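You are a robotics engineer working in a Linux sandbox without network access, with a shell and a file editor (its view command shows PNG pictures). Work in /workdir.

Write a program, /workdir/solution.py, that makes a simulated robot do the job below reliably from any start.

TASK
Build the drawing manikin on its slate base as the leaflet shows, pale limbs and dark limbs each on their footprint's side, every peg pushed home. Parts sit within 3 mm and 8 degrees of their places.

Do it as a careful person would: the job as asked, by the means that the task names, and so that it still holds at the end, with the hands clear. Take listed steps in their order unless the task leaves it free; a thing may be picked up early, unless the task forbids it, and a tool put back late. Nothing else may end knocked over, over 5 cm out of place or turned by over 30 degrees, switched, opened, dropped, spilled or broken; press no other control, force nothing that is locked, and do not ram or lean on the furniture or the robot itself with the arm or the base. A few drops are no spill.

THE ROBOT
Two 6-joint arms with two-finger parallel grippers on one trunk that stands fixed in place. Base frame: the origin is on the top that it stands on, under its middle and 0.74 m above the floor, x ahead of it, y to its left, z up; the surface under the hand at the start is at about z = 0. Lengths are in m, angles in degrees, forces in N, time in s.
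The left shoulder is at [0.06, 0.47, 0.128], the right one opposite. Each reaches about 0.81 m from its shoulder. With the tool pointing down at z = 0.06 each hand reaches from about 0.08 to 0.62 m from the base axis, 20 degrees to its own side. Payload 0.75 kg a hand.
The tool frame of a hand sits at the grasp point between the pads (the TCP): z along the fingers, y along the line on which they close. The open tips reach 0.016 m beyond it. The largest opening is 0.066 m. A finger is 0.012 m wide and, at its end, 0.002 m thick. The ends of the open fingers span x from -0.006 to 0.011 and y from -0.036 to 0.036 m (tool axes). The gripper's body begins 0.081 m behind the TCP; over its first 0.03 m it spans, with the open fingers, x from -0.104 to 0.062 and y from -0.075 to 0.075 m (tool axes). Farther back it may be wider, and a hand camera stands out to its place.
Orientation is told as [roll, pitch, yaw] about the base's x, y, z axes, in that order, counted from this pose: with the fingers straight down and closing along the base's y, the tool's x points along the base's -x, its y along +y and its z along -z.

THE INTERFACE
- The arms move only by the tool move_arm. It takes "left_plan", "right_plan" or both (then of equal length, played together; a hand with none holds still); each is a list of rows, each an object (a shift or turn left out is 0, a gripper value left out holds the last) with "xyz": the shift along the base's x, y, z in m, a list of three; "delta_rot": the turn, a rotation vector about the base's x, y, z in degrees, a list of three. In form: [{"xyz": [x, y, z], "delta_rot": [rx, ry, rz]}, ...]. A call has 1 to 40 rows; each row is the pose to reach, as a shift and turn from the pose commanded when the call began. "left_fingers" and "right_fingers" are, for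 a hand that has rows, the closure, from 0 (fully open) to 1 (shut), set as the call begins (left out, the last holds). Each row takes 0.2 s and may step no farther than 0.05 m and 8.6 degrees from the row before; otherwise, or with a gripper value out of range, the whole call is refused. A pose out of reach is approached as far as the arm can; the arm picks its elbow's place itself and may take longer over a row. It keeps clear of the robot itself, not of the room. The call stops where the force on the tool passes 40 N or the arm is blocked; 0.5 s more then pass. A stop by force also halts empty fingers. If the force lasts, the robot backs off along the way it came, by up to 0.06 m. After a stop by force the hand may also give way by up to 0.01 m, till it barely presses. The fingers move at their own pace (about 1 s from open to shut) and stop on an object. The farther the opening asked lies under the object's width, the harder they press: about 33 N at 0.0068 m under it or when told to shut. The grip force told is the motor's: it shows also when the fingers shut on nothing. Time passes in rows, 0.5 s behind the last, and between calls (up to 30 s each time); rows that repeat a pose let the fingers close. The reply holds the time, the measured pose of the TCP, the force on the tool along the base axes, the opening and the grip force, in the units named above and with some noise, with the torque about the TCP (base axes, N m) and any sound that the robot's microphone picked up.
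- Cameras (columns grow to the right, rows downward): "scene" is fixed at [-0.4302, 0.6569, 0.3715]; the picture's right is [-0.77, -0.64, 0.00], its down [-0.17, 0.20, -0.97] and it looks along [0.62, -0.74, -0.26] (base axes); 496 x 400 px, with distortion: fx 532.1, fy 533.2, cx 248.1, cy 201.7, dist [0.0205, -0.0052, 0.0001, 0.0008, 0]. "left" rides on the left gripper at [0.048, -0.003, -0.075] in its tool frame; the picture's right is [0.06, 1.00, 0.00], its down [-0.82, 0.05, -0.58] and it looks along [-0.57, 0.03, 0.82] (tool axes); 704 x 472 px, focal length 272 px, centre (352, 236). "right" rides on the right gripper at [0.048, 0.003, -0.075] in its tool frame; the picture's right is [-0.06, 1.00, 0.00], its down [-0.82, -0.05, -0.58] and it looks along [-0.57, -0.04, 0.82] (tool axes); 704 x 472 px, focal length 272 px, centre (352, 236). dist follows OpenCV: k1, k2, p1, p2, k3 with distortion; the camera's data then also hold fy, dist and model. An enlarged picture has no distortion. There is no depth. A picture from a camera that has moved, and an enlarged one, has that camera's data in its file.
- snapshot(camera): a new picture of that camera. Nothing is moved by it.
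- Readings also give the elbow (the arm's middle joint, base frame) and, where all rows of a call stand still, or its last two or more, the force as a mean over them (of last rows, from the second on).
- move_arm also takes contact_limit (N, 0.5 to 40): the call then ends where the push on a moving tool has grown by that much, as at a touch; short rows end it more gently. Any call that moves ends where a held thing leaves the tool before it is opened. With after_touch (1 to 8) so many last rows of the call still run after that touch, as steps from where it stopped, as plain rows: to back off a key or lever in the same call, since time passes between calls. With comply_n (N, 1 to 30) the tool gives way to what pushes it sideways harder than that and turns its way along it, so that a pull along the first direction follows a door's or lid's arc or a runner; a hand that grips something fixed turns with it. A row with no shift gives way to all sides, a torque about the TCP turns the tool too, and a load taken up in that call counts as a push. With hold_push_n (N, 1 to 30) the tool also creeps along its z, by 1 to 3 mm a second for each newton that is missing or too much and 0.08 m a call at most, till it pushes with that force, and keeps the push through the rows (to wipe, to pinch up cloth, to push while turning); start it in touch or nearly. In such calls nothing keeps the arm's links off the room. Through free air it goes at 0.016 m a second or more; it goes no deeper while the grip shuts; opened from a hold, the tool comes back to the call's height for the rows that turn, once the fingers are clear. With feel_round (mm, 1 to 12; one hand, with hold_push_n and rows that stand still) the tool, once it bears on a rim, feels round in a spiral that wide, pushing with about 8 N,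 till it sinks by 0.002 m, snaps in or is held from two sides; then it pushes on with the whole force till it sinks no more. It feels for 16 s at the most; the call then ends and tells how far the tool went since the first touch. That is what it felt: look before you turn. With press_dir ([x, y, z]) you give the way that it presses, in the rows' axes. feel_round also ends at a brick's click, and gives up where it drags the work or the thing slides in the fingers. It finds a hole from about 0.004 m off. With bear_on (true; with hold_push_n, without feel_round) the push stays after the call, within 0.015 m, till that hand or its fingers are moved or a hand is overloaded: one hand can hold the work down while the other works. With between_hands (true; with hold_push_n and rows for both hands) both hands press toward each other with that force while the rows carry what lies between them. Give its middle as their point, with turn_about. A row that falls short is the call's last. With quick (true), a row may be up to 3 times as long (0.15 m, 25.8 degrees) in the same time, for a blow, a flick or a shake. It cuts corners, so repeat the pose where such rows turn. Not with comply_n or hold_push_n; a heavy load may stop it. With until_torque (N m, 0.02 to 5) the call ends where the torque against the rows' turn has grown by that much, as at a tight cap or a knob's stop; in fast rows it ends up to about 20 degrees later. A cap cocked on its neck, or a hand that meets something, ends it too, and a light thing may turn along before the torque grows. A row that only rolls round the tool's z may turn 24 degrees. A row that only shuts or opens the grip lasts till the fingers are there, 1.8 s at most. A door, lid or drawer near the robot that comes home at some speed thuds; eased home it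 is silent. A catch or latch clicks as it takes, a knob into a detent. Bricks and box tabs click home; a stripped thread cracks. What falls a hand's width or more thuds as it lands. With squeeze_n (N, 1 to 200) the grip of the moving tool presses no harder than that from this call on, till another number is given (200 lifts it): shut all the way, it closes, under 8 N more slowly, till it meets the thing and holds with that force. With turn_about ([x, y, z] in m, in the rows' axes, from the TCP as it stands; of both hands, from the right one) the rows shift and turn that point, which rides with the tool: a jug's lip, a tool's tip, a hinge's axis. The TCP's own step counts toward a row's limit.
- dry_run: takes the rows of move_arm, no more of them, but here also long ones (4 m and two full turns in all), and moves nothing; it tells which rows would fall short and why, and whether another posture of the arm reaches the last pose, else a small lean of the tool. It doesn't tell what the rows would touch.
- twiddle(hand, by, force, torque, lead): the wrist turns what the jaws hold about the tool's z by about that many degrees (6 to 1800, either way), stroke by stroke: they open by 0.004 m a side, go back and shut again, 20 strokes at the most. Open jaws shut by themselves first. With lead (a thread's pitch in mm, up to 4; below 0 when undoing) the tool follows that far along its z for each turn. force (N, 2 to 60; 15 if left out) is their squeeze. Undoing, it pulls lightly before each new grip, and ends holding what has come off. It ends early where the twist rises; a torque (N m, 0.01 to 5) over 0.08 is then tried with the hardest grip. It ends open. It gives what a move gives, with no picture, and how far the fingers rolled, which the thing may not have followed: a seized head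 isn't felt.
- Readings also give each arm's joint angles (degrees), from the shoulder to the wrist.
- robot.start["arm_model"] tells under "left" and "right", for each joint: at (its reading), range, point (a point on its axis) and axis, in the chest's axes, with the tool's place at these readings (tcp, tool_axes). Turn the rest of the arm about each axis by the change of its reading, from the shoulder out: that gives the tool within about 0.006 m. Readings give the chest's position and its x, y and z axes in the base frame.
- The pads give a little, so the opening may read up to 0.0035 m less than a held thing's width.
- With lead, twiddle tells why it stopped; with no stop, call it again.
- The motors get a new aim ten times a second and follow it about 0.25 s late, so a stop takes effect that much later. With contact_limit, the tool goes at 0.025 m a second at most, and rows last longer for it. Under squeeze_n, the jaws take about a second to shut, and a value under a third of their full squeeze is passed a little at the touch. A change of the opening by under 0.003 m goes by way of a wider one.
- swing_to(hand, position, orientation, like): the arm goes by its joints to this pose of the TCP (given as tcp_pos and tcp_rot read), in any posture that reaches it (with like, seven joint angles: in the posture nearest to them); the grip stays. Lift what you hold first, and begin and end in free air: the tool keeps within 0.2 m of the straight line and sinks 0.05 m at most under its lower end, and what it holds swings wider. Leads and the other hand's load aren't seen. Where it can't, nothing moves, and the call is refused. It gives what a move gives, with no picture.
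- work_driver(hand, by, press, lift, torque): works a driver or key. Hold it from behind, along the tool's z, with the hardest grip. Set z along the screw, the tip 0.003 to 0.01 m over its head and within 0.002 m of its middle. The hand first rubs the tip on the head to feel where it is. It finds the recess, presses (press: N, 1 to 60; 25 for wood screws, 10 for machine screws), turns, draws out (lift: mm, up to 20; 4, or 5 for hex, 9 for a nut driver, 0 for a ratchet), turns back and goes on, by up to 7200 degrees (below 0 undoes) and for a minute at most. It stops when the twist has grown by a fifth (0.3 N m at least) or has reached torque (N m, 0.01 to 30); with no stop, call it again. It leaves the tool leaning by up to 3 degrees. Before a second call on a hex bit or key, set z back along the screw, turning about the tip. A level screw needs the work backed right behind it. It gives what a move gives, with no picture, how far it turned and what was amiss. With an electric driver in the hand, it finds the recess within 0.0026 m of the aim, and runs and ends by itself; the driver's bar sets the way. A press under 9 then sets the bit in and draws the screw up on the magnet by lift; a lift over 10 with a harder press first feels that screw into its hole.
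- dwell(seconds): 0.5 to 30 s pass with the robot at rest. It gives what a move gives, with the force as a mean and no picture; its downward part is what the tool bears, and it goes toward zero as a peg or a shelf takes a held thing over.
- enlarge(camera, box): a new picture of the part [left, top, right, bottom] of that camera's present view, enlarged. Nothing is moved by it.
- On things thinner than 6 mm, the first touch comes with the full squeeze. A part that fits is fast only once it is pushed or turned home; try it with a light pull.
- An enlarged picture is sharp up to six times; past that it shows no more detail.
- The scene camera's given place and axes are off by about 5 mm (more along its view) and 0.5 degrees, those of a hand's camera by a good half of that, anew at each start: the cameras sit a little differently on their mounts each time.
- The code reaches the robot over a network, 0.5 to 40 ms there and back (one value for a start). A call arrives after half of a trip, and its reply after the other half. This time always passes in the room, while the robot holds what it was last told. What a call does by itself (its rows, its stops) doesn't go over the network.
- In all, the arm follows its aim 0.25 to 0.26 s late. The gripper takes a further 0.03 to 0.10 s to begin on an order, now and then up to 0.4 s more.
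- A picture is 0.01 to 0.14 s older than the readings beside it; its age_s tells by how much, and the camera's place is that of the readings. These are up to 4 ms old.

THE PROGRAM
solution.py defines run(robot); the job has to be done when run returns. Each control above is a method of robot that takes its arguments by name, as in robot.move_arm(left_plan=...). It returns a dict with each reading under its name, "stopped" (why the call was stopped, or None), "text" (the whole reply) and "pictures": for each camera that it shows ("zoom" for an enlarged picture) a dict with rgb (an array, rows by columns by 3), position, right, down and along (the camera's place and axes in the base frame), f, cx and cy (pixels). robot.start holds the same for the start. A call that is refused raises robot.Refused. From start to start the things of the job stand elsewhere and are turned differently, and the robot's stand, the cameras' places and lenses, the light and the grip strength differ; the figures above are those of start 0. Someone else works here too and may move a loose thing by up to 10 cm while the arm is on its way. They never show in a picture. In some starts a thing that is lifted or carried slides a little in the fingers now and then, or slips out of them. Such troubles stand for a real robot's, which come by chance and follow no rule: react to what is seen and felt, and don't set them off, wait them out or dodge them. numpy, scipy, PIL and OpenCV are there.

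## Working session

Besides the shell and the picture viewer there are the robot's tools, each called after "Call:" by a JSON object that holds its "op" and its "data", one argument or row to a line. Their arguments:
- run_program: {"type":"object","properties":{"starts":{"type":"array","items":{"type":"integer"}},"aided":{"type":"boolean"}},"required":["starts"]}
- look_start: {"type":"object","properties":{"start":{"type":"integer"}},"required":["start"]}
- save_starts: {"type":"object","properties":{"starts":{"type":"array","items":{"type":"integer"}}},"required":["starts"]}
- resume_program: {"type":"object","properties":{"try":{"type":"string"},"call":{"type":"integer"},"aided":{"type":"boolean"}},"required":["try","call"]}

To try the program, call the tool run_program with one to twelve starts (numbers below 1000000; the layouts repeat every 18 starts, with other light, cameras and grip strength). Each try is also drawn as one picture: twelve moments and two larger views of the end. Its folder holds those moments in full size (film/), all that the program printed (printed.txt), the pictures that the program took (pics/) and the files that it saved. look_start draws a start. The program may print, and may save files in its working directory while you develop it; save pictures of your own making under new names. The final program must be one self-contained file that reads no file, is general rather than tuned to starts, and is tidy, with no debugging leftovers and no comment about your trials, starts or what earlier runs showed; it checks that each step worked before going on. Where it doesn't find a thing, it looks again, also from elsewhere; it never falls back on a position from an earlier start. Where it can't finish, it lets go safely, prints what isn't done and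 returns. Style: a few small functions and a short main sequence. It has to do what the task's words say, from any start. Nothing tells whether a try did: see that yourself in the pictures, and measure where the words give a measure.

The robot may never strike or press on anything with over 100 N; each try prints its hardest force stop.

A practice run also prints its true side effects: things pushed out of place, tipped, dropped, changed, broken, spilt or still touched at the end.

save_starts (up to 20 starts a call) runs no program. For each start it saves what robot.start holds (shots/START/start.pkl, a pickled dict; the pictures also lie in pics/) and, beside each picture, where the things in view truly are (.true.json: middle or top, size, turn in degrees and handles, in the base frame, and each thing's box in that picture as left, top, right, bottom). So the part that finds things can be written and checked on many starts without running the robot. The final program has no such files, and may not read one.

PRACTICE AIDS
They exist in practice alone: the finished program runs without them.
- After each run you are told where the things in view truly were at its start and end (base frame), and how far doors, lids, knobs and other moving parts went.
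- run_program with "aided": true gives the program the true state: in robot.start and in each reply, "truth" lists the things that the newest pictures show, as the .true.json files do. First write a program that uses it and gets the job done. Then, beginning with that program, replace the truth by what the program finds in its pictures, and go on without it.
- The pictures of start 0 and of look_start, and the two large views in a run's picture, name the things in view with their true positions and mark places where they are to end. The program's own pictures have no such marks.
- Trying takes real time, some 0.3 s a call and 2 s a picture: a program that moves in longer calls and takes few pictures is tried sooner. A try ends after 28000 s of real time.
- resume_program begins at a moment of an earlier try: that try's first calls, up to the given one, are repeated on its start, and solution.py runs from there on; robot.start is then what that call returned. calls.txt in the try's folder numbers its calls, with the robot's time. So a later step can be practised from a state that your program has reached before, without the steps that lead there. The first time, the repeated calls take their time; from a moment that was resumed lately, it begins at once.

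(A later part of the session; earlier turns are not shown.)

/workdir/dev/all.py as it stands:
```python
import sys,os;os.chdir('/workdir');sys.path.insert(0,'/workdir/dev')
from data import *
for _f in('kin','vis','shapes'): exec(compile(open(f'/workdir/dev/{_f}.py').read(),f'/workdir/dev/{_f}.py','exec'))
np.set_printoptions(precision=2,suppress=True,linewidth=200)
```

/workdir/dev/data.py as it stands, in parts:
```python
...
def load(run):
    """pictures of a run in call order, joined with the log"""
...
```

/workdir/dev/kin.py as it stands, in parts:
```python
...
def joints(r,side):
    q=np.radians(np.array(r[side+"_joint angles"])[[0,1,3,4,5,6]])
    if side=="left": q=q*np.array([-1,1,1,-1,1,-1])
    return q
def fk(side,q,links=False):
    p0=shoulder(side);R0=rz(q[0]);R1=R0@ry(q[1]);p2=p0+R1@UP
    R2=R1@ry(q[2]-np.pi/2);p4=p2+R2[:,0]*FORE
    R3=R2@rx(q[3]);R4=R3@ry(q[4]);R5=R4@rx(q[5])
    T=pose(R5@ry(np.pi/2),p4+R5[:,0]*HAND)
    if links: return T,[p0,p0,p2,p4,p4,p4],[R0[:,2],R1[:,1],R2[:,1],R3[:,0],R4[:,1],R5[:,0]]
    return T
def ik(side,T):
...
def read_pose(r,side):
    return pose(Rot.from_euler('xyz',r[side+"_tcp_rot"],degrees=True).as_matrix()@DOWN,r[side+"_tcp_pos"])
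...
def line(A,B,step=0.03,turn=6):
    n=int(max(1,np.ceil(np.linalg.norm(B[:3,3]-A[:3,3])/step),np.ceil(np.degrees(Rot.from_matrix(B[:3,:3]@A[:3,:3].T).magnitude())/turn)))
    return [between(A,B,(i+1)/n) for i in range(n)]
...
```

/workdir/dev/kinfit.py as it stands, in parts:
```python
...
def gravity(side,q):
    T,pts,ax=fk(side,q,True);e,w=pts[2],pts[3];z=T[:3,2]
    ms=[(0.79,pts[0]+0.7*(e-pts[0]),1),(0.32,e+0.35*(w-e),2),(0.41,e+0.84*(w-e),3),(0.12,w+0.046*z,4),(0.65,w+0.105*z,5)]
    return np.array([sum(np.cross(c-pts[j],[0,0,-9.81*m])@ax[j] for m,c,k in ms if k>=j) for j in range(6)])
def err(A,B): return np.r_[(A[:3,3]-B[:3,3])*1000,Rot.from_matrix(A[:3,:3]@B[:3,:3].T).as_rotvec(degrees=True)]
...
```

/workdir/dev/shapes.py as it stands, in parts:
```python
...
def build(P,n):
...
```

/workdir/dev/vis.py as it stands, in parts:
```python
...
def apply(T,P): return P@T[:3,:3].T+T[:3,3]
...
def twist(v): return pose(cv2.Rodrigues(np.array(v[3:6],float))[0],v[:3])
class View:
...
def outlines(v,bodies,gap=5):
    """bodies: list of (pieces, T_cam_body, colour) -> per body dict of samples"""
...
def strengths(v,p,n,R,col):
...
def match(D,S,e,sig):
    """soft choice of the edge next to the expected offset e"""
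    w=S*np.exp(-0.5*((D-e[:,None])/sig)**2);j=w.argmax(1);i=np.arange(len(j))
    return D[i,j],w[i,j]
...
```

```bash
cd /workdir; cat > dev/a6.py <<'EOF'
from all import *
run=sorted(glob.glob('runs/*'))[-1];p,_=load(run);L=pickle.load(open(run+'/log.pkl','rb'))
P,_,objs=pickle.load(open('dev/shapefit.pkl','rb'))
W=[(build(P,k),o['T0']@twist(o['x']),col) for o in objs[9].values() for k,col in o['shapes']]
side='right';off=np.radians([-2.78,-0.73,0.06,6.81,1.19,0.25]);dM=twist([-.00062,-.005,-.004,-.006,0,0])
M=inv(read_pose(p[0]['last'],side))@View(p[0]).T
def fitcam(v,T,sched,basis=None):
    for sig in sched:
        B=[(a,inv(T)@b,c) for a,b,c in W];H=np.diag(np.r_[[.003]*3,[.005]*3]**-2.);g=np.zeros(6)
        for o in outlines(v,B)[0]:
            D,S=strengths(v,o['p'],o['n'],int(3*sig+1),B[o['b']][2]);e,w=match(D,S,np.zeros(len(D)),sig)
            Q=apply(B[o['b']][1],o['X']);G=np.c_[o['n'],-(o['n']*Q[:,:2]).sum(1)/Q[:,2]]*v.f/Q[:,2:];J=np.c_[-G,-np.cross(Q,G)]
            H+=J.T@(J*w[:,None])/sig**2;g+=J.T@(w*e)/sig**2
        T=T@twist(np.linalg.solve(H,g))
    return T
q0=ik(side,L[1]['cmd'][side]);out=[]
for i,c in enumerate(p[1:]):
    v=View(c);qc=ik(side,v.T@inv(M));T=fitcam(v,fk(side,qc+off)@M@dM,[8,5,3,2,1,1])
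    qt=ik(side,T@inv(M@dM))-off;ls=L[3+4*i:6+4*i]
    out.append([ik(side,ls[0]['cmd'][side])]+[ik(side,read_pose(l['reply'],side)) for l in ls]+[qc,qt])
out=np.degrees(np.array(out)-q0)
for j in range(6):
    print('joint',j,'cmd,read0,read1,read2,cam,true');print(out[j*11:j*11+11,:,j].T)
print((out[::5,5]-out[::5,4]).T)
EOF
python3 dev/a6.py
```

```text
joint 0 cmd,read0,read1,read2,cam,true
[[1.   1.2  1.4  1.6  1.4  1.2  1.   0.7  0.4  0.2  0.  ]
 [0.9  1.06 1.36 1.58 1.63 1.35 1.37 0.81 0.75 0.51 0.24]
 [0.91 1.08 1.36 1.63 1.61 1.35 1.36 0.81 0.78 0.41 0.21]
 [0.89 1.07 1.37 1.64 1.61 1.35 1.35 0.81 0.77 0.41 0.2 ]
 [0.88 1.12 1.36 1.65 1.65 1.39 1.37 0.83 0.77 0.44 0.23]
 [0.85 1.08 1.33 1.58 1.58 1.31 1.31 0.76 0.71 0.36 0.17]]
joint 1 cmd,read0,read1,read2,cam,true
[[1.   1.2  1.4  1.6  1.4  1.2  1.   0.7  0.4  0.2  0.  ]
 [1.23 1.42 1.63 1.75 1.83 1.88 1.96 1.93 1.89 1.8  1.75]
 [1.26 1.43 1.62 1.81 1.85 1.87 1.96 1.92 1.9  1.79 1.75]
 [1.28 1.49 1.64 1.82 1.85 1.87 1.93 1.91 1.85 1.77 1.73]
 [1.21 1.45 1.6  1.76 1.8  1.86 1.83 1.81 1.77 1.71 1.65]
 [1.26 1.45 1.6  1.76 1.8  1.82 1.82 1.81 1.77 1.7  1.64]]
joint 2 cmd,read0,read1,read2,cam,true
[[ 1.    1.2   1.4   1.6   1.4   1.2   1.    0.7   0.4   0.2  -0.  ]
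 [ 1.15  1.5   1.79  1.84  1.93  1.87  1.85  1.49  1.    1.02  0.62]
 [ 1.15  1.52  1.83  1.94  1.91  1.9   1.76  1.24  1.05  1.05  0.64]
 [ 1.2   1.51  1.85  1.94  1.9   1.83  1.78  1.15  0.98  0.97  0.6 ]
 [ 1.33  1.62  1.96  2.05  2.05  1.93  1.83  1.22  1.1   1.1   0.72]
 [ 1.18  1.55  1.87  1.98  1.98  1.9   1.77  1.11  0.95  0.9   0.52]]
joint 3 cmd,read0,read1,read2,cam,true
[[ 1.    1.2   1.4   1.6   1.4   1.2   1.    0.7   0.4   0.2  -0.  ]
 [ 0.66  1.14  1.14  1.15  1.21  1.13  1.2   0.66  0.2   0.2   0.2 ]
 [ 0.83  1.14  1.14  1.15  1.21  1.2   1.21  0.66  0.2   0.2   0.21]
 [ 0.83  1.14  1.14  1.21  1.21  1.2   1.21  0.66  0.2   0.2  -0.34]
 [ 0.65  1.1   1.12  1.09  1.08  1.15  1.14  0.64  0.11  0.11 -0.42]
 [ 1.    1.44  1.45  1.4   1.41  1.46  1.45  0.94  0.41  0.41 -0.11]]
joint 4 cmd,read0,read1,read2,cam,true
[[ 1.    1.2   1.4   1.6   1.4   1.2   1.    0.7   0.4   0.2  -0.  ]
 [ 0.89  1.07  1.66  1.68  1.69  1.37  1.34  1.15  0.99  0.8   0.63]
 [ 1.05  1.05  1.68  1.69  1.71  1.36  1.36  1.16  1.    0.81  0.63]
 [ 1.07  1.02  1.68  1.69  1.71  1.35  1.37  1.19  1.    0.82  0.63]
 [ 0.9   0.89  1.63  1.65  1.68  1.32  1.32  1.12  0.92  0.73  0.56]
 [ 1.29  1.28  1.89  1.95  1.96  1.64  1.63  1.45  1.26  1.08  0.87]]
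joint 5 cmd,read0,read1,read2,cam,true
[[1.   1.2  1.4  1.6  1.4  1.2  1.   0.7  0.4  0.2  0.  ]
 [0.6  1.14 1.14 1.41 1.41 1.58 0.96 0.96 0.87 0.86 0.73]
 [0.84 1.14 1.29 1.41 1.41 1.58 0.97 0.95 0.86 0.86 0.73]
 [0.84 1.14 1.29 1.41 1.56 1.58 0.95 0.95 0.86 0.86 0.73]
 [0.92 1.32 1.33 1.62 1.62 1.62 1.1  1.09 0.97 0.97 0.96]
 [0.79 1.15 1.15 1.47 1.46 1.48 0.92 0.93 0.81 0.8  0.81]]
[[-0.03 -0.08 -0.06 -0.02 -0.05 -0.05 -0.03 -0.05 -0.03 -0.04 -0.01 -0.05 -0.07 -0.09]
 [-0.01  0.03 -0.03  0.   -0.01 -0.05 -0.02  0.01  0.02  0.02 -0.02  0.01  0.03  0.01]
 [-0.25 -0.25 -0.15 -0.18 -0.18 -0.07 -0.15 -0.24 -0.24 -0.28 -0.19 -0.23 -0.29 -0.22]
 [ 0.3   0.38  0.31  0.29  0.31  0.32  0.28  0.32  0.3   0.32  0.25  0.34  0.36  0.36]
 [ 0.4   0.39  0.31  0.26  0.27  0.11  0.24  0.39  0.36  0.39  0.31  0.35  0.4   0.34]
 [-0.09 -0.18 -0.11 -0.1  -0.12 -0.17 -0.08 -0.12 -0.09 -0.12 -0.01 -0.13 -0.14 -0.16]]
```

```bash
cd /workdir
cat > dev/a7.py <<'EOF'
from all import *
from kinfit import gravity,err
for side,runs in(('right',['009','006','005']),('left',['004','006','005'])):
    E=[];Tq=[];G=[]
    for r in runs:
        for l in pickle.load(open(f'runs/{r}_start9/log.pkl','rb')):
            R=l['reply']
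            if side+'_tcp_pos' not in R or side not in l['cmd']: continue
            q=ik(side,read_pose(R,side));T,pts,ax=fk(side,q,True)
            J=np.array([np.r_[np.cross(a,T[:3,3]-p),a] for a,p in zip(ax,pts)])
            E.append(ik(side,l['cmd'][side])-q);Tq.append(J@np.r_[R[side+'_contact_force'],R[side+'_wrist_torque']]);G.append(gravity(side,q))
    E,Tq,G=map(np.array,(E,Tq,G))
    for j in range(6):
        A=np.c_[E[:,j],G[:,j],np.ones(len(E))];x=np.linalg.lstsq(A,Tq[:,j],rcond=1e-6)[0]
        print(side,j,x,'res',np.std(A@x-Tq[:,j]).round(3),'sd',Tq[:,j].std().round(3),'E range',np.degrees(np.percentile(E[:,j],[2,50,98])))
p,_=load('runs/009_start9');Ms=[inv(read_pose(c['last'],'right'))@View(c).T for c in p];print(np.std([err(m,Ms[0]) for m in Ms],0))
p,_=load('runs/005_start9')
for c in p:
    if c['cam']!='scene': print(c['cam'],(inv(read_pose(c['last'],c['cam']))@View(c).T)[:3,3]*1000,err(fk(c['cam'],joints(c['last'],c['cam'])),read_pose(c['last'],c['cam'])))
EOF
python3 dev/a7.py
```

```text
right 0 [-33.96   0.    -0.04] res 0.328 sd 0.332 E range [-0.35 -0.05  0.12]
right 1 [-109.21    0.08   -2.14] res 0.832 sd 1.103 E range [-1.74 -0.97 -0.21]
right 2 [-250.08    2.22   -9.76] res 1.392 sd 1.667 E range [-0.85 -0.4   0.04]
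right 3 [-2.45  0.15  0.  ] res 0.1 sd 0.1 E range [-0.19  0.2   0.57]
right 4 [-87.79   0.3   -0.36] res 0.902 sd 0.972 E range [-0.63 -0.13  0.38]
right 5 [-3.73  0.   -0.02] res 0.043 sd 0.045 E range [-0.66 -0.19  0.26]
left 0 [-4.53  0.    0.  ] res 0.247 sd 0.247 E range [-0.18  0.02  0.28]
left 1 [-93.19  -0.    -0.68] res 0.566 sd 0.738 E range [-1.27 -0.39  0.03]
left 2 [-264.01   -0.52   -0.55] res 1.086 sd 1.469 E range [-1.04 -0.55 -0.03]
left 3 [-12.44   0.24  -0.02] res 0.099 sd 0.112 E range [-0.54 -0.02  0.38]
left 4 [-65.3    1.02  -0.42] res 0.731 sd 0.797 E range [-0.5  -0.07  0.44]
left 5 [ 0.24  0.   -0.  ] res 0.043 sd 0.043 E range [-0.48  0.06  0.62]
[0.14 0.18 0.16 0.03 0.03 0.03]
left [ 47.58  -2.97 -74.3 ] [0.   0.2  0.01 0.08 0.08 0.01]
left [ 47.08  -2.87 -74.35] [ 0.21  0.55 -0.13  0.23 -0.01  0.02]
left [ 47.71  -2.67 -73.97] [ 0.07  0.37 -0.12  0.04 -0.03 -0.07]
left [ 47.7   -3.12 -73.96] [-0.15  0.12 -0.16  0.03 -0.01  0.02]
left [ 48.28  -2.97 -73.78] [ 0.15 -0.13 -0.51  0.02 -0.03 -0.02]
left [ 48.33  -2.95 -74.31] [ 0.   -0.13  0.5  -0.08 -0.14 -0.06]
right [ 48.25   3.36 -75.52] [ 0.08  0.   -0.12 -0.08  0.02  0.1 ]
right [ 47.94   3.67 -75.45] [-0.12  0.05  0.35 -0.06 -0.07  0.06]
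right [ 47.52   3.49 -75.11] [ 0.27 -0.09  0.05  0.02 -0.04  0.07]
right [ 47.94   3.46 -75.22] [ 0.15 -0.21 -0.45 -0.16  0.    0.09]
right [ 48.1    3.42 -75.15] [ 0.02 -0.06  0.06 -0.03 -0.01  0.06]
right [ 48.17   3.46 -75.51] [-0.15  0.17 -0.35 -0.04 -0.06  0.02]
```

```bash
cd /workdir; cat > dev/plot.py <<'EOF'
import cv2,numpy as np
COL=[(200,0,0),(0,0,220),(0,150,0),(0,140,220),(160,0,160),(90,90,90)]
def plot(series,title='',W=900,H=170,x=None,dots=False):
    im=np.full((H,W,3),255,'u1');lo=min(np.nanmin(s) for s in series);hi=max(np.nanmax(s) for s in series)+1e-9
    Y=lambda v:H-8-(np.asarray(v)-lo)/(hi-lo)*(H-16)
    if lo<0<hi: cv2.line(im,(0,int(Y(0))),(W,int(Y(0))),(200,200,200))
    for s,c in zip(series,COL):
        xs=np.arange(len(s)) if x is None else np.asarray(x);pts=np.c_[45+(xs-xs.min())/(np.ptp(xs)+1e-9)*(W-50),Y(s)].astype('i4')
        if dots:
            for p in pts: cv2.circle(im,tuple(map(int,p)),2,c,-1)
        else: cv2.polylines(im,[pts],False,c,1,cv2.LINE_AA)
    cv2.putText(im,'%.2f'%hi,(0,12),0,.4,0);cv2.putText(im,'%.2f'%lo,(0,H-4),0,.4,0);cv2.putText(im,title,(60,12),0,.45,0);im[-1]=0
    return im
EOF
cat > dev/a8.py <<'EOF'
from all import *
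from plot import *
side='right';Q=[];C=[];Tq=[]
for l in pickle.load(open(f'runs/009_start9/log.pkl','rb'))[1:]:
    R=l['reply']
    if side+'_tcp_pos' not in R: continue
    q=ik(side,read_pose(R,side));T,pts,ax=fk(side,q,True)
    J=np.array([np.r_[np.cross(a,T[:3,3]-p),a] for a,p in zip(ax,pts)])
    C.append(ik(side,l['cmd'][side]));Q.append(q);Tq.append(-J@np.r_[R[side+'_contact_force'],R[side+'_wrist_torque']])
Q=np.degrees(np.array(Q)-C[0]);C=np.degrees(np.array(C)-C[0]);Tq=np.array(Tq)
cv2.imwrite('/tmp/a.png',np.vstack([np.hstack([plot([C[:,j],Q[:,j]],'j%d cmd(blue) read(red)'%j,W=750,H=140),plot([Tq[:,j]],'torque',W=750,H=140)]) for j in range(6)]))
EOF
rm -f /tmp/a.png; python3 dev/a8.py
```

```text
(no output)
```

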